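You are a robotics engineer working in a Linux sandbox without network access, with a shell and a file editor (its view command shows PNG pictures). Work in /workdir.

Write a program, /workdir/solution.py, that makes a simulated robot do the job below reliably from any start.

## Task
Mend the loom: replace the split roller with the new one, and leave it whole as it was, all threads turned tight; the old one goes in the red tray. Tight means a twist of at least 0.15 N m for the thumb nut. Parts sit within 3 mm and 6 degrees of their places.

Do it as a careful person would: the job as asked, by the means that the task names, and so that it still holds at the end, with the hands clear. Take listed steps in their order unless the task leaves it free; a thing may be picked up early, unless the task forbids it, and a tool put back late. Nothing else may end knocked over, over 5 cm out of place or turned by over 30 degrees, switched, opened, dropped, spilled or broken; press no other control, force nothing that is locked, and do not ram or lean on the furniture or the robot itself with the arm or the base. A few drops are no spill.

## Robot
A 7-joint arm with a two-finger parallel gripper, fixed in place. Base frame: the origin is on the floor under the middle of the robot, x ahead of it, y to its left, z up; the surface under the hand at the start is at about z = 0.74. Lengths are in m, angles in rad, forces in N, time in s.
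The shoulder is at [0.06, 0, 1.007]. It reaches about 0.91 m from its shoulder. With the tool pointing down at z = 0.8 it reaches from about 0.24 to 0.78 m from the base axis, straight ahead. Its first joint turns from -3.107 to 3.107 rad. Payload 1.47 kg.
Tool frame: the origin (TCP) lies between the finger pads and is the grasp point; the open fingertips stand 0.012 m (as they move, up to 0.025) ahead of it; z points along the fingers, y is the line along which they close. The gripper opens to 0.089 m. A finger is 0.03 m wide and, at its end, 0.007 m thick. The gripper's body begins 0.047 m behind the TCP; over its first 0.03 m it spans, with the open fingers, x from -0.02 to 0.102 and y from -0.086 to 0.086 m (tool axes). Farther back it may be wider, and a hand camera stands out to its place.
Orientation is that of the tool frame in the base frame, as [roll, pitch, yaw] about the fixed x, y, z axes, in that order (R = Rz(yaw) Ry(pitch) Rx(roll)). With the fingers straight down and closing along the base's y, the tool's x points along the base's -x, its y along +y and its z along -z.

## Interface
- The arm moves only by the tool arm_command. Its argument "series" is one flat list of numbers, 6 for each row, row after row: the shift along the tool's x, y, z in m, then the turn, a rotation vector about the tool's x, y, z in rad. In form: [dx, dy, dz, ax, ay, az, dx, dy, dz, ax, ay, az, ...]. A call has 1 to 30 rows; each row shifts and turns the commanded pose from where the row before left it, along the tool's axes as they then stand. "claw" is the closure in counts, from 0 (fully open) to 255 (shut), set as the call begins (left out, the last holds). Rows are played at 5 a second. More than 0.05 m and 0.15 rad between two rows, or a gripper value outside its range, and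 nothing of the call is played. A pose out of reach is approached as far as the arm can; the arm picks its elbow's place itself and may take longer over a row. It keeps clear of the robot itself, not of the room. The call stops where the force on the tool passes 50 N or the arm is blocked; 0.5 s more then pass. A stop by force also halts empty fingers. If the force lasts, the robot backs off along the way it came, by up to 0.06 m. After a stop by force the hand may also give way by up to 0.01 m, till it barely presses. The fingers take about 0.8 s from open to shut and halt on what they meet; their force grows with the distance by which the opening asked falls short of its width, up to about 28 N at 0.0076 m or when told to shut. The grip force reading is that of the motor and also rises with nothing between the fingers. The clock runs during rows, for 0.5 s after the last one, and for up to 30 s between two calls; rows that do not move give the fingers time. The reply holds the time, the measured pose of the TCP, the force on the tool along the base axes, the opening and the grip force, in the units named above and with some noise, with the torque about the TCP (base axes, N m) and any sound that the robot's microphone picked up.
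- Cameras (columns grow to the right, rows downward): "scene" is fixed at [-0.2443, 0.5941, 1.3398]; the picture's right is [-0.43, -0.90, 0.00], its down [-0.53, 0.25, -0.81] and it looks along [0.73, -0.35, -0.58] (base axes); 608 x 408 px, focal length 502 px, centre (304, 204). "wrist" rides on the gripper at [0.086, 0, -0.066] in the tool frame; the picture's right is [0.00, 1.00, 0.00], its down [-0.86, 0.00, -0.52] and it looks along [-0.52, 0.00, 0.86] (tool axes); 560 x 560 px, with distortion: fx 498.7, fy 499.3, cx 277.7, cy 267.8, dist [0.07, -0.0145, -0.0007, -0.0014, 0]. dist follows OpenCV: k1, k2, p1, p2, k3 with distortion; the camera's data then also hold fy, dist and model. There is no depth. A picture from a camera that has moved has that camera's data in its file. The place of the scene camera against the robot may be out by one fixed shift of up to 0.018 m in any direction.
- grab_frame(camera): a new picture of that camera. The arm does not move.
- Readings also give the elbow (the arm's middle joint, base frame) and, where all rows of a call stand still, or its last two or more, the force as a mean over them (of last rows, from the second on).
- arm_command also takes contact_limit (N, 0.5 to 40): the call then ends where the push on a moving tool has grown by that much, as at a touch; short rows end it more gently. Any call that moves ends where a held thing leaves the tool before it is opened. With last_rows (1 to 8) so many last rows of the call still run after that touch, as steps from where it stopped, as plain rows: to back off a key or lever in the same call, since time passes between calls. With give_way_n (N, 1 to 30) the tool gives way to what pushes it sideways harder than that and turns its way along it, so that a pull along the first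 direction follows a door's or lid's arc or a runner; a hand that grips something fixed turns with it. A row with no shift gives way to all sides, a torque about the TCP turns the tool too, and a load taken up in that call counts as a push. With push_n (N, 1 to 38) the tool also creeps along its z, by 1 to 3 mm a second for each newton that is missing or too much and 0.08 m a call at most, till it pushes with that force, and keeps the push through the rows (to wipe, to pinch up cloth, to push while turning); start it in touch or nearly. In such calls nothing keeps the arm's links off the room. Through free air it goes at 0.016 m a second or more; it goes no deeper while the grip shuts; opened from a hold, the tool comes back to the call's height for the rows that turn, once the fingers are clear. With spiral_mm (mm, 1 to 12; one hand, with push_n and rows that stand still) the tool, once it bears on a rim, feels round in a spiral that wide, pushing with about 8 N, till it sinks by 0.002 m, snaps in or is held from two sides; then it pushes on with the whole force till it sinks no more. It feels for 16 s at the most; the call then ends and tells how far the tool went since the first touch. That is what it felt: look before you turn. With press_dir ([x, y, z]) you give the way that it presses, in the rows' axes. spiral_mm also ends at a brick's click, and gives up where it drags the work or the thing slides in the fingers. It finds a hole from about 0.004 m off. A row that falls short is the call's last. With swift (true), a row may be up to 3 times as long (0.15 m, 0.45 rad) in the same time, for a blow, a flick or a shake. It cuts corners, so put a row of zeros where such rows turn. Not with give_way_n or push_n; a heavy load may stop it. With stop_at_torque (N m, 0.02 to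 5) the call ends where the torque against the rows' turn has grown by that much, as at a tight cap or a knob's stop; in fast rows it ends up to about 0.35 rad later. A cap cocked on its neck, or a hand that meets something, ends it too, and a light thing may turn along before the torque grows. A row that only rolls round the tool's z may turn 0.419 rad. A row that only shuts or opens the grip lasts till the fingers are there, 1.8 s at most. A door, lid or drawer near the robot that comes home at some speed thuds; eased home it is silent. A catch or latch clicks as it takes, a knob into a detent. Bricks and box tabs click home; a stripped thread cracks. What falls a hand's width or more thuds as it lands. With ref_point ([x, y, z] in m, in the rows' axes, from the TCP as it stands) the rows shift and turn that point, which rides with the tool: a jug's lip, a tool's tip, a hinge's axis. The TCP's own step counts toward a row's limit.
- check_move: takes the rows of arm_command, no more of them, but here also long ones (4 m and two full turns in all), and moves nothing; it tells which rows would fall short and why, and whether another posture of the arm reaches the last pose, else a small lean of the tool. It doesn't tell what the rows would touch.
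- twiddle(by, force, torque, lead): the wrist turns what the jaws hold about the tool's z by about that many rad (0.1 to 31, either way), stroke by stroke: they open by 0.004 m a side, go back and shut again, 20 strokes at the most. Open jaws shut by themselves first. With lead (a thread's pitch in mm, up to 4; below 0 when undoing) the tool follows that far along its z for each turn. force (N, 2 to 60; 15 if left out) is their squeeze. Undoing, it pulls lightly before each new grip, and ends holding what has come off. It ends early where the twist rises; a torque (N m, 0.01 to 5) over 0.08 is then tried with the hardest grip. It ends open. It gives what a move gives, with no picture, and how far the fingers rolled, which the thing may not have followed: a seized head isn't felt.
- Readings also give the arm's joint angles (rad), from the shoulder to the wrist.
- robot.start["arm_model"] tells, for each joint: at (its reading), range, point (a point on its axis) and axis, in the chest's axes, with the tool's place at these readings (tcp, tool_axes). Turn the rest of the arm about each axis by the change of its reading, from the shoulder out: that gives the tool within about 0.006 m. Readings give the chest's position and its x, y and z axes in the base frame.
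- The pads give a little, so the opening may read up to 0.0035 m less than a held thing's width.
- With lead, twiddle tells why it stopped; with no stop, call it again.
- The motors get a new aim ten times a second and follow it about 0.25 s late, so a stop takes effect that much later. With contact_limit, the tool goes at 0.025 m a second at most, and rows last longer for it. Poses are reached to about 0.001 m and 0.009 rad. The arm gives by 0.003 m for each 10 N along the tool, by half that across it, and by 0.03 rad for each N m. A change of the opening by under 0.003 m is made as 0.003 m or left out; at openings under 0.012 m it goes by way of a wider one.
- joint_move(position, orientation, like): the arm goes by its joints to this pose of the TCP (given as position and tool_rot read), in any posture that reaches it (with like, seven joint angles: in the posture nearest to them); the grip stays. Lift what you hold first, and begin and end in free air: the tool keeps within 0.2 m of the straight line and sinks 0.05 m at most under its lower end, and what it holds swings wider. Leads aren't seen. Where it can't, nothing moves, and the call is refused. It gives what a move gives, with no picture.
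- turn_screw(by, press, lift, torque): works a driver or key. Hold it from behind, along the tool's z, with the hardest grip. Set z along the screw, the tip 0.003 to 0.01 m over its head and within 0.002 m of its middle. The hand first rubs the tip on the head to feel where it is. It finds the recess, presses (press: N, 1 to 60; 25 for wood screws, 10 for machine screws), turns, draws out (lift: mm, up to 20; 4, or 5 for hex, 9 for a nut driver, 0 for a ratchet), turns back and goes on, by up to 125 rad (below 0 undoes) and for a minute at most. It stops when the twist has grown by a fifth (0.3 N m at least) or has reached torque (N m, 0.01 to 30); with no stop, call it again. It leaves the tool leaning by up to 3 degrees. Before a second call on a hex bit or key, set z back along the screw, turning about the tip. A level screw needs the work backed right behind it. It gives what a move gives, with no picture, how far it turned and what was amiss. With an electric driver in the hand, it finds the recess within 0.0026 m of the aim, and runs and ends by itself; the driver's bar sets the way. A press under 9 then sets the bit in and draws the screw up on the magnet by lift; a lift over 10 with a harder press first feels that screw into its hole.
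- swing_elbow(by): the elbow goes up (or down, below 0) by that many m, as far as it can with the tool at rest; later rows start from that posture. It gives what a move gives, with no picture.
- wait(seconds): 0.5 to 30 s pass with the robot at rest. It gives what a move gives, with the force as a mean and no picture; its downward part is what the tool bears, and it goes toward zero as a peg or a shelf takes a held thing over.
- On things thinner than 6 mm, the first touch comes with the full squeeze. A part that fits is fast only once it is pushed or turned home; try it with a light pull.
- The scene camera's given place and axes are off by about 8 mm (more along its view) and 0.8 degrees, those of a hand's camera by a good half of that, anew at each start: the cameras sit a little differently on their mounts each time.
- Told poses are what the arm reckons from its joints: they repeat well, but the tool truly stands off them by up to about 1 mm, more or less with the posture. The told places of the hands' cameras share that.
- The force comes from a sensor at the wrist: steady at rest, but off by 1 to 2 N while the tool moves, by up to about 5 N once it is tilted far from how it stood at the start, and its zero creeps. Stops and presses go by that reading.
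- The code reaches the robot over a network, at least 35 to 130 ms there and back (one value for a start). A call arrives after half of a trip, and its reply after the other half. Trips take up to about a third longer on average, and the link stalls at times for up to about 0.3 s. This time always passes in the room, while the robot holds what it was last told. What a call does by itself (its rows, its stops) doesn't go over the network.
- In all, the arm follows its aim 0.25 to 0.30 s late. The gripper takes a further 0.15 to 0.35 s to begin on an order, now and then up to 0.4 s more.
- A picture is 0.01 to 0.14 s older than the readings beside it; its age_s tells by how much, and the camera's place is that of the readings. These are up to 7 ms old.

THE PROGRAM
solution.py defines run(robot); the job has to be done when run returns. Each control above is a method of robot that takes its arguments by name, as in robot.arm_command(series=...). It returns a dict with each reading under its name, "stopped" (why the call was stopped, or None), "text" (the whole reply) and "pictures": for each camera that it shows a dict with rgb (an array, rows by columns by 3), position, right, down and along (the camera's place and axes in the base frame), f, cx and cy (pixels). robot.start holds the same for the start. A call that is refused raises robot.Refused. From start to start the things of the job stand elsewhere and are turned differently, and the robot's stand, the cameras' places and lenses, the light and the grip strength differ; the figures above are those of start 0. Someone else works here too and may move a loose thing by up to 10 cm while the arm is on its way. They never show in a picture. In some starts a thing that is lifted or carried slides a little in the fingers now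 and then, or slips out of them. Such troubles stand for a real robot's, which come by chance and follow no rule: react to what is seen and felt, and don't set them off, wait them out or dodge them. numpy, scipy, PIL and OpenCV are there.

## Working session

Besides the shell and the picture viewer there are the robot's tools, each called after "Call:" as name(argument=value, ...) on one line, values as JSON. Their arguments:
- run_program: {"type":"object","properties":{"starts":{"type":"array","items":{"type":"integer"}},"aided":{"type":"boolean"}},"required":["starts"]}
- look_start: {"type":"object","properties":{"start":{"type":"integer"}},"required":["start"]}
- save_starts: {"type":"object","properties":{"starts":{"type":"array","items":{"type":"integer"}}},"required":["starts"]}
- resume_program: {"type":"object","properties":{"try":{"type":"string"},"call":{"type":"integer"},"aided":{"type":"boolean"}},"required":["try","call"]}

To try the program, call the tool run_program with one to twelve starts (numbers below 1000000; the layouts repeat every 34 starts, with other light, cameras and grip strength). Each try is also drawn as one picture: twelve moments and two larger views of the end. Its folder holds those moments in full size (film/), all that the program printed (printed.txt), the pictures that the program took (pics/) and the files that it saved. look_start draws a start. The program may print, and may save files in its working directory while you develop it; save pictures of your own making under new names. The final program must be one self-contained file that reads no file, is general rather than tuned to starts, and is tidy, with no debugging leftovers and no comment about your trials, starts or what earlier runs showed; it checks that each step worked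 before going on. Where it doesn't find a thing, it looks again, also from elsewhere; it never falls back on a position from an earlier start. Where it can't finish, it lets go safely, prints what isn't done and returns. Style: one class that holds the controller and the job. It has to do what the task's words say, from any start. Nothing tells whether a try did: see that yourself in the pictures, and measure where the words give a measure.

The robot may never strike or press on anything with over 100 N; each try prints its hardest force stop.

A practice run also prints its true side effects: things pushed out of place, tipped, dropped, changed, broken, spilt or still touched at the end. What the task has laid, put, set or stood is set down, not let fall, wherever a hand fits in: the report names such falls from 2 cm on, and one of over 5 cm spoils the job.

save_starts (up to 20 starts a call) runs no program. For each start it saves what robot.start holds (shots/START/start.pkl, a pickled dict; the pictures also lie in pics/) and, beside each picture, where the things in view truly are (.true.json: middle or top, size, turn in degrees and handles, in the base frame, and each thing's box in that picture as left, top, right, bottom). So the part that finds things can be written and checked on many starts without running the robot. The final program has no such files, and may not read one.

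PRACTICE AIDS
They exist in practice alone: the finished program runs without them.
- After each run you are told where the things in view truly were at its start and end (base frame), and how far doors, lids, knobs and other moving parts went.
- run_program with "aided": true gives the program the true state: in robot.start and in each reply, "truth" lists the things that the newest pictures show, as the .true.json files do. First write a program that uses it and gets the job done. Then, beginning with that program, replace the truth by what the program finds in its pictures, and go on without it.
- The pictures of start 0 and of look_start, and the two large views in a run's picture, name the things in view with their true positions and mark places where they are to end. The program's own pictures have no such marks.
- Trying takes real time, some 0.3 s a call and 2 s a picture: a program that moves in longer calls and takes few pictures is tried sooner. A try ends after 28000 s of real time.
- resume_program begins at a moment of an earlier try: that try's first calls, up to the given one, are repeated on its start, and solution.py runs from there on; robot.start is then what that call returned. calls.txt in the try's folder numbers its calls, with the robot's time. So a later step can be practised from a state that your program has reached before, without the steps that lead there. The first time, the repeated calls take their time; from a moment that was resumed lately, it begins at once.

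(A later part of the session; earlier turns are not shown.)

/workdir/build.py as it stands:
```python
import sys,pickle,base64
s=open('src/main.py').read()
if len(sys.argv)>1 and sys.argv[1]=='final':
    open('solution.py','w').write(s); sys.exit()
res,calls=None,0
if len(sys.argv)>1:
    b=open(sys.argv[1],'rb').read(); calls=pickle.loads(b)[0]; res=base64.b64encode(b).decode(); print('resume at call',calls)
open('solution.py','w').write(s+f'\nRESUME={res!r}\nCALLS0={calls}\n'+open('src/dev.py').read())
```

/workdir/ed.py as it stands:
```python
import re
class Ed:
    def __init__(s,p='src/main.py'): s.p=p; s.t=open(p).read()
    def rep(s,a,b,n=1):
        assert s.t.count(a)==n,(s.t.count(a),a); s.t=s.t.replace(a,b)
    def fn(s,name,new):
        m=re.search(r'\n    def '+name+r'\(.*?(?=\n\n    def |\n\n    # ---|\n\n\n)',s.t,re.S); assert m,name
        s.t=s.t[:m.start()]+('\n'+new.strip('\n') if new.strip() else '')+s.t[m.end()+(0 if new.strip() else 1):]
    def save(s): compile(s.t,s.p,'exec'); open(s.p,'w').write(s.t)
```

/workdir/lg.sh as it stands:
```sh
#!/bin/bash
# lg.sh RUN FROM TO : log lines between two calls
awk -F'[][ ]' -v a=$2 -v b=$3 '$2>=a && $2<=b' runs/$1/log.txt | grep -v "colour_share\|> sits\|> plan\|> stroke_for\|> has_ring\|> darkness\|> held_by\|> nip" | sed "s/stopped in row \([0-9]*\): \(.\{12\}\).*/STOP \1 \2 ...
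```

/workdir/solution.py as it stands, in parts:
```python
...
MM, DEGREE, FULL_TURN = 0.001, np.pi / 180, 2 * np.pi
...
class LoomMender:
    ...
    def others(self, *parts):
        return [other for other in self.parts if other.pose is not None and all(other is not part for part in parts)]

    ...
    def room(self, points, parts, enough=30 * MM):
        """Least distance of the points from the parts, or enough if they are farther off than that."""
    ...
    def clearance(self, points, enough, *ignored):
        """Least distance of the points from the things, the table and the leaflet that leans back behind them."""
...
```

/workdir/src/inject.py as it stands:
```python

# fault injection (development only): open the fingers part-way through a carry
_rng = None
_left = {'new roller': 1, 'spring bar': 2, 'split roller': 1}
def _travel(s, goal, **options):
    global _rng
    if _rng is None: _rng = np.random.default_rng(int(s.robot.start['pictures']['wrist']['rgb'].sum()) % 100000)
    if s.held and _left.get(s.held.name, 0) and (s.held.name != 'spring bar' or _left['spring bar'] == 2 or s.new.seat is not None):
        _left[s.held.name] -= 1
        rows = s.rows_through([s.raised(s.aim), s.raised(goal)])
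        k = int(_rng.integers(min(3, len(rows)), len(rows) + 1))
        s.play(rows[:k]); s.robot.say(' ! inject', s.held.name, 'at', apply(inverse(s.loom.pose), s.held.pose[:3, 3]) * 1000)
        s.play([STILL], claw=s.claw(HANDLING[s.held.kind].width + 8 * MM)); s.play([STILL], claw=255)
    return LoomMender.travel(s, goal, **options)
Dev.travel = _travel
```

```bash
cd /workdir && ./lg.sh 050_start153 166 216 150 | grep -v "snap\|examine\|  *\. [0-9]* {'claw': 0}" ; echo; ./lg.sh 050_start158 243 251 170; echo; ./lg.sh 050_start162 298 306 170; echo; ./lg.sh 050_start161 225 236 170;  echo; ./lg.sh 050_start159 229 240 170
```

```text
[167 317s] recognise [34, 35, 36] thumb nut ('at', array([572.3, 401.4, 806.8]), 'tilt', 19.9, 'err', array([ 0.5, -1.5, 0.4])) cpu 12.9
[167 317s] > lay_aside thumb nut
[167 317s] plan 1.12 [ -0. -8. 29.8 104.7 -0. 0. ] 0.041 spin 0.0 cpu 2.2
[167 317s] > take thumb nut
[168 337s] . 20 {'claw': 137} [561.9 414.8 895.2] F [0.36, 0.06, -0.12] T -0.02 w 0.0413 q7 -1.367 
[169 337s] fit [37] nut 1 0.76 moved [ 0.6 0.4 0.1 0. -4.2 11.6] err [ 0.7 -0.8 0.3]
[170 338s] . 2 [566.7 408.7 861.9] F [0.3, -0.3, 0.6] T -0.01 w 0.0413 q7 -1.365 
[171 340s] . 9 {'cl': 3.0} [568.8 407. 852.1] F [0.5, -0.2, 0.0] T 0.0 w 0.0413 q7 -1.365 ['STOP 6 the force on
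[172 342s] . 5 {'cl': 3.0} [569.5 405.4 844.2] F [0.7, -0.4, 0.1] T -0.01 w 0.0413 q7 -1.361 ['STOP 5 the force on
[173 343s] . 3 {'cl': 3.0} [569.9 405.7 844. ] F [0.7, -0.3, 0.2] T -0.02 w 0.0413 q7 -1.361 ['STOP 3 the force on
[173 343s] ! take the fingers met something on their way to the thumb nut
[173 343s] ! lay_aside the fingers met something on their way to the thumb nut
[173 343s] > stand_clear
[173 343s] > let_go
[174 344s] . 1 {'claw': 137} [569.9 405.7 843.9] F [0.67, -0.12, -0.1] T -0.03 w 0.0413 q7 -1.361 
[175 345s] . 6 [560.1 416.4 903. ] F [0.4, -0.11, -0.1] T -0.03 w 0.0413 q7 -1.372 
[176 346s] . 1 [560.1 416.2 902.8] F [0.49, 0.03, -0.18] T -0.03 w 0.0413 q7 -1.372 
[177 347s] . 1 [560.1 416.2 902.9] F [0.5, -0.01, -0.21] T -0.03 w 0.0413 q7 -1.372 
[177 347s] > relocate thumb nut
[179 351s] fit [38] frame 7 0.54 moved [0.1 0.2 0. 0. 0. 0.4] err [ 0.2 -0.5 0.1]
[179 351s] fit [38] nut 1 0.12 moved [ 0.5 -2.1 0.7 7. -0. 0. ] err [19.4 47.7 26.3]
[179 351s] = sits False
[179 351s] > find thumb nut
[181 353s] recognise [39] thumb nut ('at', array([572.2, 399.4, 816.7]), 'tilt', 30.1, 'err', array([ 0.2, -2.2, 9.6])) cpu 2.7
[187 370s] recognise [40, 41, 42] thumb nut ('at', array([572. , 401.3, 806.8]), 'tilt', 19.7, 'err', array([ 0.4, -1.4, 0.4])) cpu 14.6
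[187 370s] > lay_aside thumb nut
[187 370s] plan 4.62 [ -0. -18.4 32.5 523.6 -0. 0. ] 0.033 spin 0.0 cpu 1.1
[187 370s] > take thumb nut
[188 390s] . 19 {'claw': 160} [582.1 387.1 902.6] F [0.01, -0.14, 0.1] T 0.0 w 0.0333 q7 -1.571 
[189 390s] fit [43] nut 1 0.71 moved [-0. -0.1 -0. 0. 0.6 -1.8] err [ 0.5 -1.5 0.4]
[190 391s] . 2 [578. 391.9 867.2] F [0.3, 0.3, 0.0] T 0.0 w 0.0333 q7 -1.583 
[191 394s] . 9 {'cl': 3.0} [576.1 396.4 843.7] F [0.1, 0.1, 0.2] T 0.01 w 0.0333 q7 -1.578 
[192 395s] . 1 {'claw': 255} [576.1 395.9 844. ] F [0.31, -0.26, 0.34] T 0.0 w 0.024 q7 -1.58 
[193 396s] . 3 {'cl': 5} [575.9 395.8 851.4] F [0.3, -0.5, -0.5] T 0.01 w 0.024 q7 -1.578 
[193 396s] > draw_out
[194 399s] . 6 {'cl': 3.0} [595.5 396.1 851.3] F [0.2, 0.0, -0.5] T 0.0 w 0.024 q7 -1.588 
[194 399s] > set_down
[195 402s] . 23 [492.3 358.8 892. ] F [0.3, -0.5, -0.2] T 0.03 w 0.0 q7 -0.833 ['STOP 12 the held thi
[195 402s] ! set_down the thumb nut slipped out of the fingers
[195 402s] ! lay_aside the thumb nut slipped out of the fingers
[195 402s] > stand_clear
[196 403s] . 1 [492.8 358.9 891.9] F [0.07, -0.11, -0.17] T 0.01 w 0.0 q7 -0.834 
[197 404s] . 1 [492.7 359. 891.9] F [0.08, -0.01, -0.15] T 0.01 w 0.0 q7 -0.834 
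[197 404s] > relocate thumb nut
[199 406s] fit [44] frame 7 0.54 moved [0.6 0.2 0. 0. 0. 0.6] err [ 0.8 -0.9 0.1]
[199 406s] fit [44] nut 1 0.12 moved [ 0.5 -2.2 0.8 7.2 -0. 0. ] err [65.9 65.4 1.4]
[199 406s] = sits False
[199 406s] > find thumb nut
[201 409s] recognise [45] thumb nut ('at', array([531.1, 380. , 828.7]), 'tilt', 90.0, 'err', array([ 0.8, -2. , -10.3])) cpu 5.4
[207 428s] recognise [46, 47, 48] thumb nut ('at', array([531.1, 380.3, 837.7]), 'tilt', 90.0, 'err', array([ 0.9, -1.7, -1.3])) cpu 21.3
[207 428s] > lay_aside thumb nut
[207 428s] plan 4.28 [ 0. -18.2 27.5 1082.1 0. 0. ] 0.041 spin 0.0 cpu 4.9
[207 428s] > take thumb nut
[208 460s] . 22 {'claw': 137} [487.4 415. 908.8] F [0.62, -0.08, 0.17] T -0.02 w 0.0408 q7 -1.169 
[209 460s] fit [49] nut 1 0.72 moved [ 0. -0. -2. 0. 10.7 -0. ] err [ 2.5 -2.8 -1.3]
[210 461s] . 2 [502.1 403.9 878.2] F [0.9, -0.1, 0.4] T -0.03 w 0.0408 q7 -1.152 
[211 463s] . 9 {'cl': 3.0} [511.3 396.7 855.9] F [1.0, -0.3, 0.1] T -0.04 w 0.0408 q7 -1.14 
[212 465s] . 1 {'claw': 255} [511.1 397.3 856.9] F [0.12, 0.06, 1.36] T -0.01 w 0.0243 q7 -1.14 
[213 466s] . 3 {'cl': 5} [511.9 396.3 863.7] F [0.7, -0.2, -0.6] T -0.01 w 0.0243 q7 -1.15 
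[213 466s] > draw_out
[214 469s] . 9 {'cl': 3.0} [494.3 427.2 864.5] F [0.8, 0.0, -0.5] T -0.04 w 0.0243 q7 -1.119 
[214 469s] > set_down
[215 474s] . 24 [417. 360.8 819.7] F [0.59, 0.03, -0.77] T 0.01 w 0.0243 q7 0.12 

[243 487s] . 6 [583.3 380.6 899.3] F [0.35, 0.22, 0.39] T 0.0 w 0.032 q7 -0.077 
[244 487s] snap 55
[244 487s] fit [55] frame 6 0.59 moved [-0.2 -0.1 -0. 0. 0. -1.4] err [-0.6 -1. -0.6]
[244 487s] fit [55] bar 1 0.53 moved [-0.2 -0.8 0.6 5.8 -0. 2.4] err [-1.2 -1.3 -0.5]
[244 487s] = sits True
[244 487s] STEP 8 fasten thumb nut
[244 487s] = stroke_for (0, 4.1887902047863905)
[244 487s] > lay_aside thumb nut
[244 487s] > pick thumb nut
[244 487s] plan 0.5 [ 0. 0. 28.3 0. 0. 0. ] 0.037000000000000005 spin 0.0 cpu 0.1
[244 487s] > take thumb nut
[245 492s] . 20 {'claw': 149} [477.4 295.4 839.6] F [0.74, 0.42, -0.04] T 0.0 w 0.0367 q7 -2.07 
[246 492s] snap 56
[246 492s] fit [56] nut 1 0.67 moved [-0.1 -0.2 -0. 0. 0. 0. ] err [-1. -0.4 -0.9]
[247 494s] . 2 [476.9 295.7 804.1] F [0.5, 0.2, 0.1] T -0.01 w 0.0367 q7 -2.028 
[248 496s] . 9 {'cl': 3.0} [477. 295.5 779.4] F [0.5, 0.4, 0.5] T 0.0 w 0.0367 q7 -1.998 
[249 497s] . 1 {'claw': 255} [477. 295.5 779.4] F [0.53, 0.16, 0.37] T 0.0 w 0.0 q7 -1.998 
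[249 497s] ! take the fingers did not close on the thumb nut
[249 497s] ! pick the fingers did not close on the thumb nut
[249 497s] > stand_clear
[249 497s] > let_go
[250 499s] . 1 {'claw': 149} [477. 295.6 779.4] F [0.51, 0.17, 0.4] T 0.0 w 0.0367 q7 -1.998 
[251 501s] . 6 [477.2 295.5 839.1] F [0.35, 0.33, 0.4] T 0.0 w 0.0367 q7 -2.068 

[298 668s] snap 69
[299 672s] . 17 {'claw': 0} [363.2 279.5 933.9] F [-0.56, -0.44, 1.02] T -0.01 w 0.089 q7 -0.73 Q[-0.1 -0.7 0.9 2.7 1. 0.6 -0.7] 
[300 672s] snap 70
[300 672s] recognise [68, 69, 70] thumb nut ('at', array([386.9, 302.5, 752.2]), 'tilt', 0.0, 'err', array([-0.1, -0.5, 0.2])) cpu 17.7
[300 672s] = examine True
[300 672s] > pick thumb nut
[300 672s] plan 0.5 [ 0. 0. 28.3 0. 0. 0. ] 0.037000000000000005 spin 0.0 cpu 0.1
[300 672s] > take thumb nut
[301 694s] . 15 {'claw': 149} [386.7 302.4 840.4] F [0.55, 0.4, -0.24] T 0.0 w 0.0371 q7 -1.14 Q[-1.2 -0.3 2. 2.3 0.4 0.8 -1.1] 
[302 694s] snap 71
[302 694s] fit [71] nut 1 0.74 moved [ 0.2 0. -0. 0. 0. 0. ] err [-0.1 -0.3 0.2]
[303 695s] . 2 [386.3 302. 805.3] F [-0.1, -0.4, -0.4] T 0.0 w 0.0371 q7 -1.232 Q[-1.3 -0.4 2.1 2.3 0.5 0.7 -1.2] 
[304 697s] . 9 {'cl': 3.0} [386.6 302.5 780.2] F [0.0, -0.1, 0.2] T 0.0 w 0.0371 q7 -1.295 Q[-1.4 -0.5 2.2 2.3 0.6 0.7 -1.3] 
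[305 699s] . 1 {'claw': 255} [386.7 302.5 780.2] F [0.05, -0.02, 0.16] T -0.01 w 0.0 q7 -1.295 Q[-1.4 -0.5 2.2 2.3 0.6 0.7 -1.3] 
[305 699s] ! take the fingers did not close on the thumb nut
[305 699s] ! pick the fingers did not close on the thumb nut
[305 699s] > stand_clear
[305 699s] > let_go
[306 700s] . 1 {'claw': 149} [386.7 302.5 780.2] F [0.07, -0.04, 0.16] T 0.0 w 0.0368 q7 -1.295 Q[-1.4 -0.5 2.2 2.3 0.6 0.7 -1.3] 

[225 444s] snap 49
[225 444s] recognise [49] tray ('at', array([643.3, 179.3, 751.9]), 'tilt', 0.0, 'err', array([-0.7, 2.3, -0.1])) cpu 2.2
[225 444s] = examine True
[226 444s] snap 50
[226 444s] fit [50] roller 1 0.85 moved [-0.1 -0.1 0.3 -0.3 0. 0.5] err [0.1 2. 0.6]
[226 444s] STEP 6 put_in new roller
[226 444s] > pick new roller
[226 444s] plan 2.17 [ 0. 0. 20.7 0. 0. 0. ] 0.036000000000000004 spin 20.0 cpu 7.3
[226 444s] > take new roller
[227 460s] . 24 {'claw': 152} [532.8 538.7 829.7] F [0.25, 0.06, 0.04] T 0.01 w 0.036 q7 -1.19 
[228 460s] snap 51
[228 460s] fit [51] roller 1 0.65 moved [-0.2 0.1 0.3 4.8 0. 0.7] err [-1.4 1.8 0.2]
[229 461s] . 2 [540.2 547.4 797.6] F [0.1, -0.5, 0.6] T 0.04 w 0.036 q7 -1.187 
[230 463s] . 9 {'cl': 3.0} [546.1 553.9 775.3] F [-0.7, -1.0, 2.3] T 0.0 w 0.036 q7 -1.189 
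[231 464s] . 1 {'claw': 255} [546. 553.7 773.7] F [-0.23, -0.45, 1.17] T 0.04 w 0.0276 q7 -1.196 
[232 465s] . 3 {'cl': 5} [545.9 553.1 782.5] F [0.2, -0.1, -0.1] T 0.02 w 0.0276 q7 -1.201 
[232 465s] > draw_out
[233 468s] . 9 {'cl': 3.0} [516.2 536.1 782.2] F [0.2, 0.0, -0.1] T 0.01 w 0.0276 q7 -1.126 
[233 468s] > insert
[234 473s] . 24 [533.7 296.2 860. ] F [0.02, 0.17, -0.11] T 0.01 w 0.0276 q7 -0.115 
[235 473s] snap 52
[235 473s] in hand vs aim [ 0. -0.6 -0.2 3.2 -0. 0.9] roller err [0. 1.6 0.3]
[235 473s] fit [52] frame 5 0.49 moved [-0.3 -0.1 -0. 0. 0. 0.6] err [-0.7 1.5 0.4]
[236 476s] . 3 [533.9 296.4 853.6] F [-0.07, 0.22, 0.04] T 0.01 w 0.0276 q7 -0.113 

[229 494s] snap 51
[229 494s] recognise [51] tray ('at', array([642.3, 248.4, 751.1]), 'tilt', 0.0, 'err', array([-0.7, 0.4, -0.9])) cpu 1.9
[229 494s] = examine True
[230 494s] snap 52
[230 494s] fit [52] roller 1 0.8 moved [-0. -0.6 0.1 -0.2 -0. -0.4] err [-1.4 0.8 -0.1]
[230 494s] STEP 6 put_in new roller
[230 494s] > pick new roller
[230 494s] plan 2.0 [ -0. -2.6 18.5 139.6 -0. 0. ] 0.044 spin 0.0 cpu 0.4
[230 494s] > take new roller
[231 502s] . 23 {'claw': 129} [324.6 684.4 842.2] F [0.36, -0.21, -0.11] T 0.02 w 0.0441 q7 0.246 
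[232 502s] snap 53
[232 502s] fit [53] roller 1 0.68 moved [ 0.4 -0.4 1. -7.9 0. 0.6] err [-1. 0.1 -0.2]
[233 504s] . 2 [326. 688.9 808.1] F [-0.1, -0.5, 0.0] T 0.01 w 0.0441 q7 0.25 
[234 506s] . 9 {'cl': 3.0} [327.7 692.1 784. ] F [0.1, -0.5, 0.0] T 0.01 w 0.0441 q7 0.244 
[235 508s] . 1 {'claw': 255} [327.8 692. 784.2] F [0.09, -0.52, 0.11] T 0.02 w 0.0277 q7 0.244 
[236 509s] . 3 {'cl': 5} [328. 692.5 791.9] F [0.2, -0.1, -0.3] T 0.02 w 0.0277 q7 0.241 
[236 509s] > draw_out
[237 511s] . 6 {'cl': 3.0} [328.1 672.1 792. ] F [0.1, -0.1, -0.5] T 0.0 w 0.0277 q7 0.274 
[237 511s] > insert
[238 514s] . 23 [364.8 615.6 888. ] F [-0.1, -0.3, -0.3] T 0.01 w 0.0 q7 0.271 ['heard: thud', 'STOP 8 the held thi
[238 514s] ! insert the new roller slipped out of the fingers
[238 514s] > stand_clear
[239 514s] . 1 [364.7 615.9 887.9] F [0.0, -0.24, -0.23] T 0.01 w 0.0 q7 0.271 
[240 514s] swing_elbow None [364.6 615.6 887.7] Q[ 1. 0.7 0.1 1.3 -0.1 1. 0.1] 1.3999999999999773 time_s: 515.8 | position: [0.3646, 0.6156, 0.8877] | tool_rot: [-3.14, -
```

```bash
cd /workdir && cat > e46.py <<'E'
from ed import Ed
e=Ed()
e.rep('''room = self.clearance(np.vstack([points + step for step in way]), 3 * MM, self.held)''','''room = self.room(np.vstack([points + step for step in way]), self.others(self.held), 3 * MM)''')
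e.save()
E
python e46.py && sed -i 's/def _travel(s, goal, \*\*options)/def _travel(s, goal, low=False, **options)/; s/LoomMender.travel(s, goal, \*\*options)/LoomMender.travel(s, goal, low, **options)/; s/, .split roller.: 1}/}/' src/inject.py && cat src/inject.py | sed -n 3,6p && python build.py && cat src/inject.py >> solution.py
```

```text
_rng = None
_left = {'new roller': 1, 'spring bar': 2}
def _travel(s, goal, low=False, **options):
    global _rng
```

Call:
run_program(starts=[163,164,165,166,167,168,169,170], aided=true)

```text
start 163: the program ran to its end; ended at 1029 s after 528 calls; force stops 0; side effects: none; picture: runs/051_start163/film.png
truly, at the start (base frame, m): roller middle [0.293, 0.534, 0.793], turned 45.0 degrees; spring bar middle [0.312, 0.515, 0.823], turned -45.0 degrees; spring bar middle [0.445, 0.383, 0.823], turned -45.0 degrees; thumb nut middle [0.273, 0.477, 0.834], turned -45.0 degrees; thumb nut middle [0.351, 0.554, 0.834], turned -45.0 degrees; thumb nut middle [0.406, 0.344, 0.834], turned -45.0 degrees; thumb nut middle [0.484, 0.421, 0.834], turned -45.0 degrees; split roller middle [0.463, 0.364, 0.793], turned 45.0 degrees; scrap tray top [0.573, 0.247, 0.756], turned -45.0 degrees; loom frame middle [0.378, 0.449, 0.793], turned -45.0 degrees; green project board middle [0.368, 0.41, 0.748], turned -45.0 degrees
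truly, at the end (base frame, m): roller middle [0.291, 0.536, 0.793], turned 45.0 degrees; spring bar middle [0.309, 0.518, 0.823], turned -45.0 degrees; roller middle [0.461, 0.368, 0.793], turned -135.0 degrees; spring bar middle [0.442, 0.386, 0.823], turned -45.0 degrees; thumb nut middle [0.27, 0.479, 0.834], turned -67.0 degrees; thumb nut middle [0.403, 0.346, 0.834], turned 163.0 degrees; thumb nut middle [0.481, 0.424, 0.834], turned 153.0 degrees; split roller middle [0.571, 0.248, 0.77], turned 45.0 degrees; scrap tray top [0.573, 0.248, 0.756], turned -45.0 degrees; loom frame middle [0.376, 0.452, 0.793], turned -45.0 degrees; green project board middle [0.368, 0.41, 0.748], turned -45.0 degrees; red tray middle [0.573, 0.248, 0.763], turned -45.0 degrees; leaflet middle [0.579, 0.655, 0.873], turned -55.0 degrees
Trying again: the spring bar slipped out of the fingers.
Trying again: the new roller slipped out of the fingers.
Trying again: the spring bar slipped out of the fingers.
A thumb nut is tight at 0.28 N m.
A thumb nut is tight at 0.32 N m.
A thumb nut is tight at 0.24 N m.
A thumb nut is tight at 0.28 N m.
The loom is mended.

start 164: the program ran to its end; ended at 1419 s after 662 calls; force stops 0; side effects: none; picture: runs/051_start164/film.png
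truly, at the start (base frame, m): roller middle [0.293, 0.534, 0.793], turned 45.0 degrees; spring bar middle [0.312, 0.516, 0.823], turned -45.0 degrees; roller middle [0.13, 0.525, 0.766], turned -6.0 degrees; spring bar middle [0.445, 0.383, 0.823], turned -45.0 degrees; thumb nut middle [0.273, 0.477, 0.834], turned -45.0 degrees; thumb nut middle [0.351, 0.554, 0.834], turned -45.0 degrees; thumb nut middle [0.406, 0.344, 0.834], turned -45.0 degrees; thumb nut middle [0.484, 0.421, 0.834], turned -45.0 degrees; split roller middle [0.463, 0.364, 0.793], turned 45.0 degrees; scrap tray top [0.573, 0.247, 0.756], turned -45.0 degrees; loom frame middle [0.378, 0.449, 0.793], turned -45.0 degrees; green project board middle [0.368, 0.41, 0.748], turned -45.0 degrees
truly, at the end (base frame, m): spring bar middle [0.31, 0.515, 0.823], turned -46.0 degrees; roller middle [0.458, 0.361, 0.793], turned 44.0 degrees; spring bar middle [0.44, 0.38, 0.823], turned -46.0 degrees; thumb nut middle [0.402, 0.342, 0.834], turned 164.0 degrees; thumb nut middle [0.48, 0.419, 0.834], turned -102.0 degrees; split roller middle [0.57, 0.248, 0.77], turned 45.0 degrees; scrap tray top [0.573, 0.248, 0.756], turned -45.0 degrees; loom frame middle [0.375, 0.448, 0.793], turned -46.0 degrees; green project board middle [0.368, 0.41, 0.748], turned -45.0 degrees; red tray middle [0.573, 0.248, 0.763], turned -45.0 degrees; leaflet middle [0.621, 0.61, 0.873], turned -48.0 degrees
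Trying again: the spring bar slipped out of the fingers.
Trying again: the new roller slipped out of the fingers.
Trying again: the spring bar slipped out of the fingers.
Trying again: the thumb nut slipped out of the fingers.
Trying again: the thumb nut slipped out of the fingers.
Trying again: the thumb nut slipped out of the fingers.
Trying again: the thumb nut slipped out of the fingers.
A thumb nut is tight at 0.27 N m.
A thumb nut is tight at 0.34 N m.
A thumb nut is tight at 0.27 N m.
A thumb nut is tight at 0.30 N m.
The loom is mended.

start 165: the program ran to its end; ended at 2721 s after 645 calls; force stops 0; side effects: none; picture: runs/051_start165/film.png
truly, at the start (base frame, m): roller middle [0.505, 0.463, 0.793], turned 45.0 degrees; spring bar middle [0.524, 0.445, 0.823], turned -45.0 degrees; roller middle [0.345, 0.577, 0.766], turned 61.0 degrees; spring bar middle [0.657, 0.312, 0.823], turned -45.0 degrees; thumb nut middle [0.485, 0.406, 0.834], turned -45.0 degrees; thumb nut middle [0.563, 0.484, 0.834], turned -45.0 degrees; thumb nut middle [0.618, 0.273, 0.834], turned -45.0 degrees; thumb nut middle [0.696, 0.351, 0.834], turned -45.0 degrees; split roller middle [0.675, 0.294, 0.793], turned 45.0 degrees; scrap tray top [0.785, 0.177, 0.756], turned -45.0 degrees
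truly, at the end (base frame, m): roller middle [0.505, 0.464, 0.793], turned 45.0 degrees; spring bar middle [0.524, 0.446, 0.823], turned -45.0 degrees; roller middle [0.345, 0.577, 0.766], turned 61.0 degrees; spring bar middle [0.619, 0.355, 0.8], turned -45.0 degrees; thumb nut middle [0.485, 0.407, 0.834], turned -45.0 degrees; thumb nut middle [0.607, 0.171, 0.76], turned -172.0 degrees; split roller middle [0.676, 0.295, 0.793], turned 45.0 degrees; scrap tray top [0.785, 0.177, 0.756], turned -45.0 degrees; loom frame middle [0.591, 0.38, 0.793], turned -45.0 degrees; green project board middle [0.58, 0.34, 0.748], turned -45.0 degrees
Trying again: the spring bar slipped out of the fingers.
Trying again: the spring bar is not to be found.
Trying again: the spring bar is not to be found.
Trying again: the spring bar is not to be found.
Trying again: the spring bar is not to be found.
Trying again: the spring bar is not to be found.
Trying again: the spring bar is not to be found.
Trying again: the spring bar is not to be found.
Trying again: the spring bar is not to be found.
Trying again: the spring bar is not to be found.
Stopped: the spring bar is not to be found. Not done: take off the spring bar; lay the split roller in the tray; put in the new roller; put back the spring bar; screw on the far thumb nut; screw on the near thumb nut; tighten the near thumb nut at the other end; tighten the far thumb nut at the other end; check the result.

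start 166: the program ran to its end; ended at 1237 s after 429 calls; force stops 0; side effects: none; picture: runs/051_start166/film.png
truly, at the start (base frame, m): roller middle [0.364, 0.605, 0.793], turned 45.0 degrees; spring bar middle [0.383, 0.586, 0.823], turned -45.0 degrees; roller middle [0.288, 0.548, 0.766], turned -45.0 degrees; spring bar middle [0.515, 0.453, 0.823], turned -45.0 degrees; thumb nut middle [0.344, 0.547, 0.834], turned -45.0 degrees; thumb nut middle [0.421, 0.625, 0.834], turned -45.0 degrees; thumb nut middle [0.477, 0.414, 0.834], turned -45.0 degrees; thumb nut middle [0.554, 0.492, 0.834], turned -45.0 degrees; split roller middle [0.534, 0.435, 0.793], turned 45.0 degrees; scrap tray top [0.643, 0.318, 0.756], turned -45.0 degrees; loom frame middle [0.449, 0.52, 0.793], turned -45.0 degrees; green project board middle [0.438, 0.481, 0.748], turned -45.0 degrees; red tray middle [0.643, 0.318, 0.763], turned -45.0 degrees
truly, at the end (base frame, m): roller middle [0.363, 0.605, 0.793], turned 45.0 degrees; spring bar middle [0.382, 0.586, 0.823], turned -45.0 degrees; roller middle [0.532, 0.433, 0.793], turned 45.0 degrees; spring bar middle [0.512, 0.332, 0.77], turned 96.0 degrees; thumb nut middle [0.343, 0.547, 0.834], turned -45.0 degrees; thumb nut middle [0.421, 0.624, 0.834], turned -45.0 degrees; thumb nut middle [0.466, 0.312, 0.76], turned 37.0 degrees; thumb nut middle [0.409, 0.368, 0.76], turned -173.0 degrees; split roller middle [0.643, 0.317, 0.77], turned 45.0 degrees; scrap tray top [0.643, 0.318, 0.756], turned -45.0 degrees; red tray middle [0.643, 0.318, 0.763], turned -45.0 degrees; green project board middle [0.438, 0.481, 0.748], turned -45.0 degrees; loom frame middle [0.448, 0.519, 0.793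], turned -45.0 degrees
Trying again: the spring bar slipped out of the fingers.
Trying again: the new roller slipped out of the fingers.
Trying again: the spring bar slipped out of the fingers.
Trying again: there is no way to grip the spring bar.
Trying again: there is no way to grip the spring bar.
Trying again: there is no way to grip the spring bar.
Trying again: there is no way to grip the spring bar.
Trying again: there is no way to grip the spring bar.
Trying again: there is no way to grip the spring bar.
Trying again: there is no way to grip the spring bar.
Trying again: there is no way to grip the spring bar.
Trying again: there is no way to grip the spring bar.
Stopped: there is no way to grip the spring bar. Not done: put back the spring bar; screw on the far thumb nut; screw on the near thumb nut; tighten the near thumb nut at the other end; tighten the far thumb nut at the other end; check the result.

start 167: the program ran to its end; ended at 925 s after 486 calls; force stops 0; side effects: none; picture: runs/051_start167/film.png
truly, at the start (base frame, m): roller middle [0.435, 0.463, 0.793], turned 45.0 degrees; spring bar middle [0.453, 0.445, 0.823], turned -45.0 degrees; roller middle [0.415, 0.554, 0.766], turned -124.0 degrees; spring bar middle [0.586, 0.312, 0.823], turned -45.0 degrees; thumb nut middle [0.414, 0.406, 0.834], turned -45.0 degrees; thumb nut middle [0.492, 0.484, 0.834], turned -45.0 degrees; thumb nut middle [0.547, 0.273, 0.834], turned -45.0 degrees; thumb nut middle [0.625, 0.351, 0.834], turned -45.0 degrees; split roller middle [0.605, 0.293, 0.793], turned 45.0 degrees; scrap tray top [0.714, 0.177, 0.756], turned -45.0 degrees
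truly, at the end (base frame, m): roller middle [0.433, 0.465, 0.793], turned 45.0 degrees; spring bar middle [0.451, 0.447, 0.823], turned -45.0 degrees; roller middle [0.603, 0.295, 0.793], turned -135.0 degrees; spring bar middle [0.584, 0.315, 0.823], turned -45.0 degrees; thumb nut middle [0.412, 0.408, 0.834], turned -68.0 degrees; thumb nut middle [0.49, 0.486, 0.834], turned -67.0 degrees; thumb nut middle [0.546, 0.275, 0.834], turned -62.0 degrees; thumb nut middle [0.623, 0.353, 0.834], turned 151.0 degrees; split roller middle [0.713, 0.178, 0.77], turned 45.0 degrees; loom frame middle [0.518, 0.38, 0.793], turned -45.0 degrees; green project board middle [0.509, 0.34, 0.748], turned -45.0 degrees; red tray middle [0.714, 0.177, 0.763], turned -45.0 degrees; leaflet middle [0.714, 0.574, 0.873], turned -45.0 degrees
Trying again: the spring bar slipped out of the fingers.
Trying again: the new roller slipped out of the fingers.
Trying again: the spring bar slipped out of the fingers.
A thumb nut is tight at 0.28 N m.
A thumb nut is tight at 0.24 N m.
A thumb nut is tight at 0.35 N m.
A thumb nut is tight at 0.27 N m.
The loom is mended.

start 168: the program ran to its end; ended at 1040 s after 526 calls; force stops 0; side effects: none; picture: runs/051_start168/film.png
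truly, at the start (base frame, m): roller middle [0.364, 0.393, 0.793], turned 45.0 degrees; spring bar middle [0.383, 0.374, 0.823], turned -45.0 degrees; roller middle [0.228, 0.358, 0.766], turned 114.0 degrees; spring bar middle [0.515, 0.241, 0.823], turned -45.0 degrees; thumb nut middle [0.344, 0.335, 0.834], turned -45.0 degrees; thumb nut middle [0.421, 0.413, 0.834], turned -45.0 degrees; thumb nut middle [0.477, 0.202, 0.834], turned -45.0 degrees; thumb nut middle [0.554, 0.28, 0.834], turned -45.0 degrees; split roller middle [0.534, 0.223, 0.793], turned 45.0 degrees; scrap tray top [0.643, 0.106, 0.756], turned -45.0 degrees; red tray middle [0.643, 0.106, 0.763], turned -45.0 degrees; green project board middle [0.438, 0.269, 0.748], turned -45.0 degrees; loom frame middle [0.449, 0.308, 0.793], turned -45.0 degrees
truly, at the end (base frame, m): roller middle [0.365, 0.393, 0.793], turned 45.0 degrees; spring bar middle [0.384, 0.374, 0.823], turned -45.0 degrees; roller middle [0.536, 0.223, 0.793], turned 45.0 degrees; spring bar middle [0.517, 0.241, 0.823], turned -45.0 degrees; thumb nut middle [0.345, 0.335, 0.834], turned -68.0 degrees; thumb nut middle [0.423, 0.413, 0.834], turned -69.0 degrees; thumb nut middle [0.478, 0.202, 0.834], turned -67.0 degrees; thumb nut middle [0.556, 0.28, 0.834], turned 162.0 degrees; split roller middle [0.644, 0.107, 0.77], turned 45.0 degrees; scrap tray top [0.644, 0.106, 0.756], turned -45.0 degrees; loom frame middle [0.45, 0.308, 0.793], turned -45.0 degrees; green project board middle [0.439, 0.269, 0.748], turned -45.0 degrees; leaflet middle [0.644, 0.46, 0.873], turned -47.0 degrees; red tray middle [0.644, 0.106, 0.763], turned -45.0 degrees
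Trying again: the spring bar slipped out of the fingers.
Trying again: the new roller slipped out of the fingers.
Trying again: the spring bar slipped out of the fingers.
A thumb nut is tight at 0.30 N m.
A thumb nut is tight at 0.27 N m.
A thumb nut is tight at 0.35 N m.
A thumb nut is tight at 0.27 N m.
The loom is mended.

start 169: the program ran to its end; ended at 1118 s after 559 calls; force stops 0; side effects: none; picture: runs/051_start169/film.png
truly, at the start (base frame, m): roller middle [0.364, 0.463, 0.793], turned 45.0 degrees; spring bar middle [0.383, 0.445, 0.823], turned -45.0 degrees; roller middle [0.224, 0.578, 0.766], turned -108.0 degrees; spring bar middle [0.515, 0.312, 0.823], turned -45.0 degrees; thumb nut middle [0.344, 0.406, 0.834], turned -45.0 degrees; thumb nut middle [0.421, 0.484, 0.834], turned -45.0 degrees; thumb nut middle [0.477, 0.273, 0.834], turned -45.0 degrees; thumb nut middle [0.554, 0.351, 0.834], turned -45.0 degrees; split roller middle [0.534, 0.293, 0.793], turned 45.0 degrees; scrap tray top [0.643, 0.177, 0.756], turned -45.0 degrees; loom frame middle [0.449, 0.378, 0.793], turned -45.0 degrees; green project board middle [0.438, 0.339, 0.748], turned -45.0 degrees
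truly, at the end (base frame, m): roller middle [0.362, 0.464, 0.793], turned 45.0 degrees; spring bar middle [0.38, 0.446, 0.823], turned -45.0 degrees; roller middle [0.529, 0.292, 0.793], turned -135.0 degrees; spring bar middle [0.511, 0.312, 0.823], turned 135.0 degrees; thumb nut middle [0.341, 0.407, 0.834], turned -66.0 degrees; thumb nut middle [0.419, 0.485, 0.834], turned -66.0 degrees; thumb nut middle [0.472, 0.273, 0.834], turned 169.0 degrees; thumb nut middle [0.551, 0.351, 0.834], turned 166.0 degrees; split roller middle [0.641, 0.177, 0.77], turned 45.0 degrees; scrap tray top [0.643, 0.177, 0.756], turned -45.0 degrees; loom frame middle [0.446, 0.379, 0.793], turned -45.0 degrees; green project board middle [0.438, 0.34, 0.748], turned -45.0 degrees; red tray middle [0.643, 0.177, 0.763], turned -45.0 degrees; leaflet middle [0.737, 0.511, 0.873], turned -51.0 degrees
Trying again: the spring bar slipped out of the fingers.
Trying again: the new roller slipped out of the fingers.
Trying again: the spring bar slipped out of the fingers.
Trying again: the fingers met something on their way to the spring bar.
A thumb nut is tight at 0.33 N m.
A thumb nut is tight at 0.26 N m.
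A thumb nut is tight at 0.27 N m.
A thumb nut is tight at 0.26 N m.
The loom is mended.

start 170: the program ran to its end; ended at 1121 s after 570 calls; force stops 0; side effects: none; picture: runs/051_start170/film.png
truly, at the start (base frame, m): roller middle [0.364, 0.463, 0.793], turned 45.0 degrees; spring bar middle [0.383, 0.445, 0.823], turned -45.0 degrees; roller middle [0.212, 0.455, 0.766], turned -89.0 degrees; spring bar middle [0.515, 0.312, 0.823], turned -45.0 degrees; thumb nut middle [0.344, 0.406, 0.834], turned -45.0 degrees; thumb nut middle [0.421, 0.484, 0.834], turned -45.0 degrees; thumb nut middle [0.477, 0.273, 0.834], turned -45.0 degrees; thumb nut middle [0.554, 0.351, 0.834], turned -45.0 degrees; split roller middle [0.534, 0.294, 0.793], turned 45.0 degrees; scrap tray top [0.643, 0.177, 0.756], turned -45.0 degrees; green project board middle [0.438, 0.339, 0.748], turned -45.0 degrees; loom frame middle [0.449, 0.378, 0.793], turned -45.0 degrees; red tray middle [0.643, 0.177, 0.763], turned -45.0 degrees
truly, at the end (base frame, m): roller middle [0.362, 0.463, 0.793], turned 45.0 degrees; spring bar middle [0.38, 0.444, 0.823], turned -46.0 degrees; roller middle [0.529, 0.291, 0.793], turned -135.0 degrees; spring bar middle [0.511, 0.31, 0.823], turned 134.0 degrees; thumb nut middle [0.341, 0.406, 0.834], turned -67.0 degrees; thumb nut middle [0.42, 0.483, 0.834], turned -68.0 degrees; thumb nut middle [0.473, 0.272, 0.834], turned 167.0 degrees; thumb nut middle [0.551, 0.349, 0.834], turned 166.0 degrees; loom frame middle [0.446, 0.377, 0.793], turned -46.0 degrees; green project board middle [0.438, 0.34, 0.748], turned -45.0 degrees; leaflet middle [0.695, 0.491, 0.873], turned -39.0 degrees; red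 tray middle [0.643, 0.177, 0.763], turned -45.0 degrees
Trying again: the spring bar slipped out of the fingers.
Trying again: the new roller slipped out of the fingers.
Trying again: the fingers did not close on the spring bar.
Trying again: the spring bar slipped out of the fingers.
A thumb nut is tight at 0.35 N m.
A thumb nut is tight at 0.24 N m.
A thumb nut is tight at 0.29 N m.
A thumb nut is tight at 0.28 N m.
The loom is mended.
```

```bash
cd /workdir; grep -n "inject" runs/051_start165/log.txt runs/051_start166/log.txt; grep -A45 "inject" runs/051_start165/log.txt | grep -v "  \. " | cut -c1-200 | head -36; echo; grep -B22 -m1 "no way" runs/051_start166/log.txt | grep -v "  \. " | cut -c1-200; cat viz.py
```

```text
runs/051_start166/log.txt:246:[174 338s]  ! inject spring bar at [ 47.1   0.1 104.3]
runs/051_start166/log.txt:400:[260 554s]  ! inject new roller at [-79.6 -74.2 121.9]
runs/051_start166/log.txt:475:[299 650s]  ! inject spring bar at [162.7 -55.1 105.2]

[305 657s]     fit [66] frame 6 0.66 moved [-0.2 -0.1  0.   0.   0.   1.3] err [-0.3 -0.9 -0.1]
[305 657s]  > sits spring bar
[305 657s]     fit [66] bar 1 0.21 moved [-2.5 -1.3 -0.1 -7.6 -0.   3.6] err [ -1.  120.1  52.3]
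[305 657s]    = sits False
[305 657s]  > find spring bar
[307 659s]     snap 67
[307 659s]     recognise [67] spring bar ('at', array([510.5, 334.9, 778.1]), 'tilt', 151.9, 'err', array([-1.1, -1.3,  0.2])) cpu 10.4
[307 659s]  > examine spring bar
[309 674s]     snap 68
[311 680s]     snap 69
[313 684s]     snap 70
[313 684s]     recognise [68, 69, 70] spring bar ('at', array([510.7, 335. , 777. ]), 'tilt', 152.0, 'err', array([-0.9, -1.2, -1. ])) cpu 30.6
[313 684s]    = examine True
[313 684s]  > lay_aside spring bar
[314 684s]    swing_elbow None [478.5 305.2 936.9] Q[-0.2 -0.1  0.8  2.4  0.2  0.2 -0.2] 31.100000000000023 time_s: 715.4 | position: [0.4785, 0.3052, 0.9369] | tool_rot: [3.14, -0.545, 0.63] | wrist_
[314 684s]  > plan spring bar
[314 684s]  > plan spring bar
[314 684s]  > take spring bar
[314 684s]  ! take there is no way to grip the spring bar
import sys,pickle,importlib.util,cv2,numpy as np
from types import SimpleNamespace as NS
spec=importlib.util.spec_from_file_location('main','src/main.py'); M=importlib.util.module_from_spec(spec); spec.loader.exec_module(M)
np.set_printoptions(suppress=True,precision=2,linewidth=200)
def load(run,n):
    d=pickle.load(open(f'runs/{run}/v{n:03d}.pkl','rb'))
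    m=object.__new__(M.LoomMender); m.mount=d['mount']; m.camera_error=d['error']; m.parts=[NS(**p) for p in d['parts']]
    g=lambda k:next((p for p in m.parts if p.name==k),None)
    m.board,m.loom,m.tray,m.new,m.old=g('board'),g('loom'),g('tray'),g('new roller'),g('split roller')
    m.in_hand=d['in_hand']; m.held=m.parts[d['held'][0]] if d['held'] else None
    m.reading={'grip_width':d['opening']}
    lens=dict(d['lens']); lens['rgb']=cv2.imdecode(lens['rgb'],1)[...,::-1].copy()
    v=m.view_of(lens); v.truth=d['truth']; v.raw=lens['rgb']
    return m,v
def draw(m,v,parts=None,scale=2,crop=None):
    im=cv2.resize(v.raw[...,::-1].copy(),None,fx=scale,fy=scale,interpolation=cv2.INTER_CUBIC)
    parts=[p for p in (m.parts if parts is None else parts) if p.pose is not None]
    if parts:
        pts,ways=m.edges(v,parts)
        if len(pts):
            _,_,q=m.matches(v,pts,ways,1.2,0)
            for p,k in zip(m.project(v,pts),q):
                cv2.circle(im,tuple(np.rint((p+.5)*scale-.5).astype(int)),1,(0,255,0) if k>.4 else (255,0,255),-1)
    if crop: im=im[crop[1]*scale:crop[3]*scale,crop[0]*scale:crop[2]*scale]
    return im
def sheet(ims,cols,path):
    h=max(i.shape[0] for i in ims); w=max(i.shape[1] for i in ims)
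    out=np.zeros((h*((len(ims)+cols-1)//cols),w*cols,3),np.uint8)
    for k,i in enumerate(ims): out[k//cols*h:k//cols*h+i.shape[0],k%cols*w:k%cols*w+i.shape[1]]=i
    cv2.imwrite(path,out)
if __name__=='__main__':
    ims=[]
    for a in sys.argv[2:]:
        m,v=load(sys.argv[1],int(a)); ims.append(draw(m,v,scale=1))
    sheet(ims,min(3,len(ims)),'o.png')
```

```bash
cd /workdir && ls runs/051_start165 | head -8; ls runs/051_start165 | wc -l; ls runs/051_start165/pics | wc -l;  ls runs/051_start165/pics | grep png | sed -n 30,50p | tr '\n' ' '; grep grab runs/051_start165/calls.txt | sed -n 30,50p | tr '\n' ' '; python viz.py 051_start166 68 69 70
```

```text
calls.txt
film
film.png
log.txt
pics
printed.txt
solution.py
state1.pkl
243
468
152_wrist.png 159_wrist.png 165_wrist.png 172_wrist.png 179_wrist.png 185_wrist.png 192_wrist.png 198_wrist.png 205_wrist.png 212_wrist.png 218_wrist.png 225_wrist.png 231_wrist.png 238_wrist.png 244_wrist.png 251_wrist.png 257_wrist.png 263_wrist.png 271_wrist.png 277_wrist.png 281_wrist.png 137 274.6 s grab_frame 143 285.5 s grab_frame 149 296.4 s grab_frame 155 306.9 s grab_frame 161 317.5 s grab_frame 167 328.2 s grab_frame 173 338.9 s grab_frame 179 349.5 s grab_frame 185 360.4 s grab_frame 191 371.1 s grab_frame 197 381.8 s grab_frame 203 392.3 s grab_frame 209 402.9 s grab_frame 215 413.6 s grab_frame 221 424.5 s grab_frame 227 435.2 s grab_frame 234 449.0 s grab_frame 240 458.4 s grab_frame 243 463.5 s grab_frame 252 476.2 s grab_frame 254 478.4 s grab_frame 
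```

View /workdir/runs/051_start165/film.png

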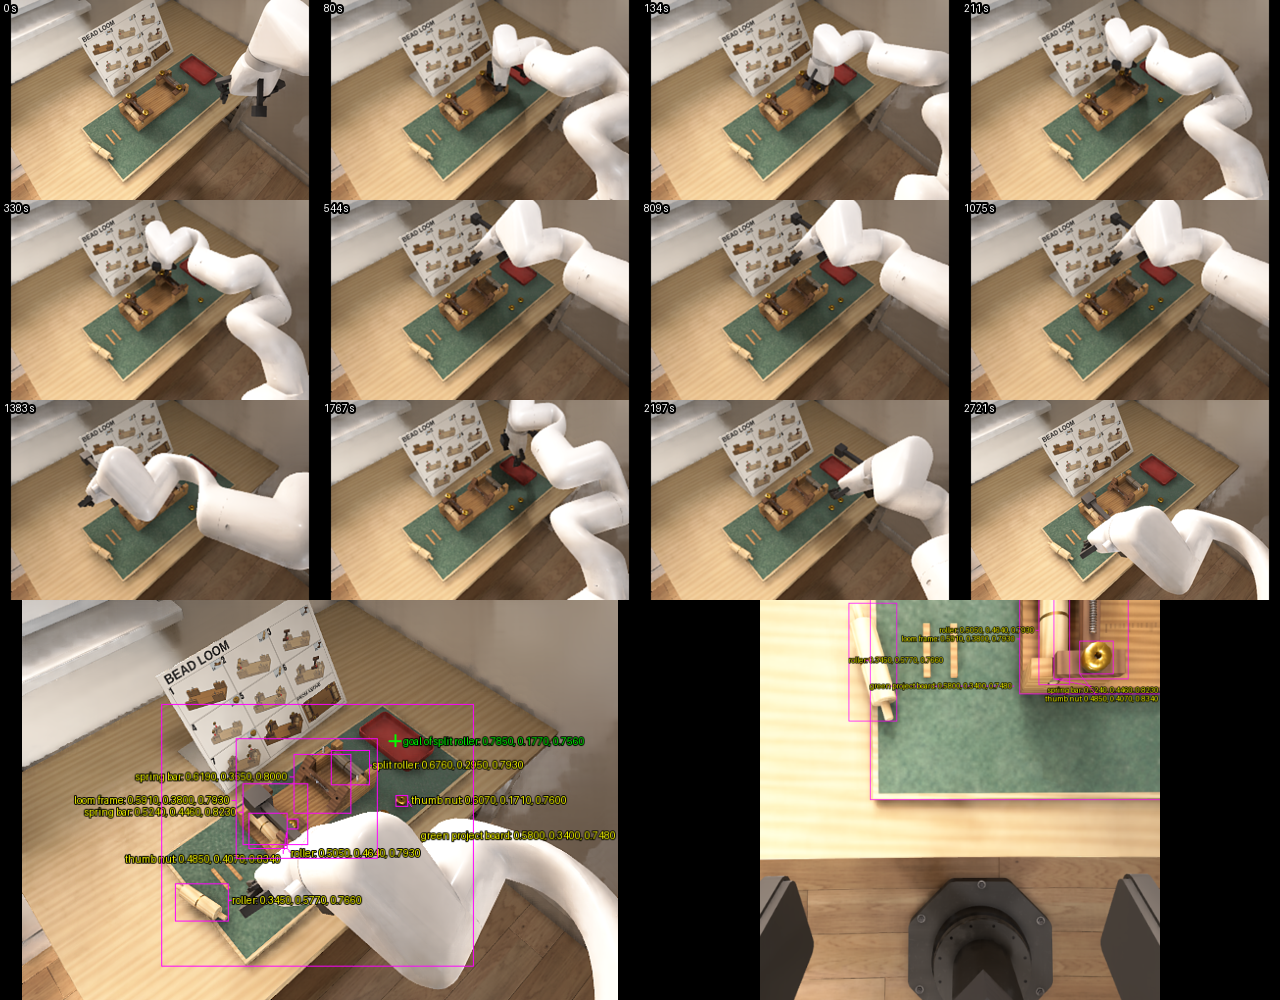

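```bash
cd /workdir && cp o.png o166.png; grep -a -n "inject" runs/051_start165/log.txt; grep -a -A60 "inject" runs/051_start165/log.txt | grep -av "  \. " | cut -c1-170 | head -30
```

```text
(no output)
```

```bash
cd /workdir && ./lg.sh 051_start165 234 275 170 | grep -av "  *\. [0-9]* {'claw': 0}" | head -50
```

```text
[234 449s] snap 46
[235 452s] . 9 {'cl': 3.0} [565.4 212.8 788.8] F [-0.2, 0.4, -0.7] T 0.01 w 0.0239 q7 0.585 
[236 454s] . 16 {'cl': 3.0} [566.2 213. 783.4] F [-0.2, -0.1, 0.1] T 0.02 w 0.0239 q7 0.595 ['STOP 9 the force on
[237 455s] . 10 {'cl': 3.0} [565.7 213. 783.4] F [0.0, 0.1, 0.4] T 0.01 w 0.0239 q7 0.6 ['STOP 3 the force on
[237 455s] > let_go
[238 456s] . 1 {'claw': 149} [565.7 213. 783.3] F [-0.08, 0.09, 0.16] T 0.01 w 0.0373 q7 0.6 
[239 458s] . 6 [551.2 208.8 841. ] F [-0.45, 0.04, 0.03] T 0.01 w 0.0373 q7 0.468 
[240 458s] snap 47
[240 458s] fit [47] nut 1 0.72 moved [ 0.3 0.5 0. 0. 0. -0. ] err [-0.5 0.3 0.1]
[240 458s] > lay_aside thumb nut
[240 458s] STEP 4 take_off spring bar
[241 458s] swing_elbow None [551.3 208.9 841.1] Q[ 0.2 0.3 0.2 2.2 -0.2 0.4 0.3] 1.400000000000034 time_s: 459.8 | position: [0.5513, 0.2089, 0.8411] | tool_rot: [-3.14, 
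[241 458s] > pick spring bar
[241 458s] plan 0.0 [ 0. 0. 27.3 0. 0. 0. ] 0.032 spin 0.0 cpu 0.3
[241 458s] > take spring bar
[242 463s] . 13 {'claw': 163} [656.4 314.5 901.5] F [-0.2, -0.06, 0.16] T 0.01 w 0.0324 q7 -0.215 
[243 463s] snap 48
[243 463s] fit [48] frame 7 0.59 moved [ 0.8 0.1 -0. 0. 0. 1. ] err [-0.7 0.6 0.8]
[244 465s] . 2 [656.9 313.6 866.6] F [0.0, 0.3, 0.1] T 0.02 w 0.0324 q7 -0.213 
[245 467s] . 9 {'cl': 3.0} [657.6 313.9 841. ] F [-0.2, 0.1, 0.1] T 0.02 w 0.0324 q7 -0.209 
[246 469s] . 1 {'claw': 255} [657.6 313.9 841.2] F [-0.27, 0.06, 0.18] T 0.01 w 0.016 q7 -0.209 
[247 471s] . 8 {'cl': 5} [657.2 314.4 870.7] F [-0.1, 0.2, -0.2] T 0.01 w 0.016 q7 -0.213 
[247 471s] > draw_out
[247 471s] > set_down
[248 473s] . 5 [609.3 361.6 884.2] F [-0.1, 0.0, 0.3] T 0.02 w 0.0 q7 -0.108 ['STOP 5 the held thi
[248 473s] ! set_down the spring bar slipped out of the fingers
[248 473s] > stand_clear
[249 474s] . 1 [609.3 361.8 884.4] F [0.07, 0.18, 0.2] T 0.02 w 0.0 q7 -0.108 
[250 474s] . 1 [609.3 361.7 884.4] F [0.07, 0.17, 0.21] T 0.02 w 0.0 q7 -0.108 
[250 474s] > relocate spring bar
[252 476s] snap 49
[252 476s] fit [49] frame 6 0.59 moved [-0.2 0.2 0. 0. 0. -0.5] err [-0.7 0.8 0.8]
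[252 476s] fit [49] bar 1 0.19 moved [ -1.8 -0.5 1. -19.3 0. 1.4] err [ 36.4 -39.4 24.2]
[252 476s] = sits False
[252 476s] > find spring bar
[254 478s] snap 50
[254 478s] recognise [50] spring bar False cpu 10.2
[256 491s] snap 51
[256 491s] recognise [51] spring bar ('at', array([699.9, 274.5, 804.7]), 'tilt', 165.0, 'err', array([ 79.5, -78.7, -4. ])) cpu 9.5
[256 491s] > examine spring bar
[258 506s] snap 52
[260 511s] snap 53
[262 515s] snap 54
[262 515s] recognise [52, 53, 54] spring bar False cpu 26.6
[262 515s] = examine False
[264 544s] snap 55
[264 544s] recognise [55] spring bar ('at', array([623.9, 351.3, 794.3]), 'tilt', 38.0, 'err', array([1.2, 0.5, 1.4])) cpu 9.6
[264 544s] > examine spring bar
[266 558s] snap 56
[268 564s] snap 57
```

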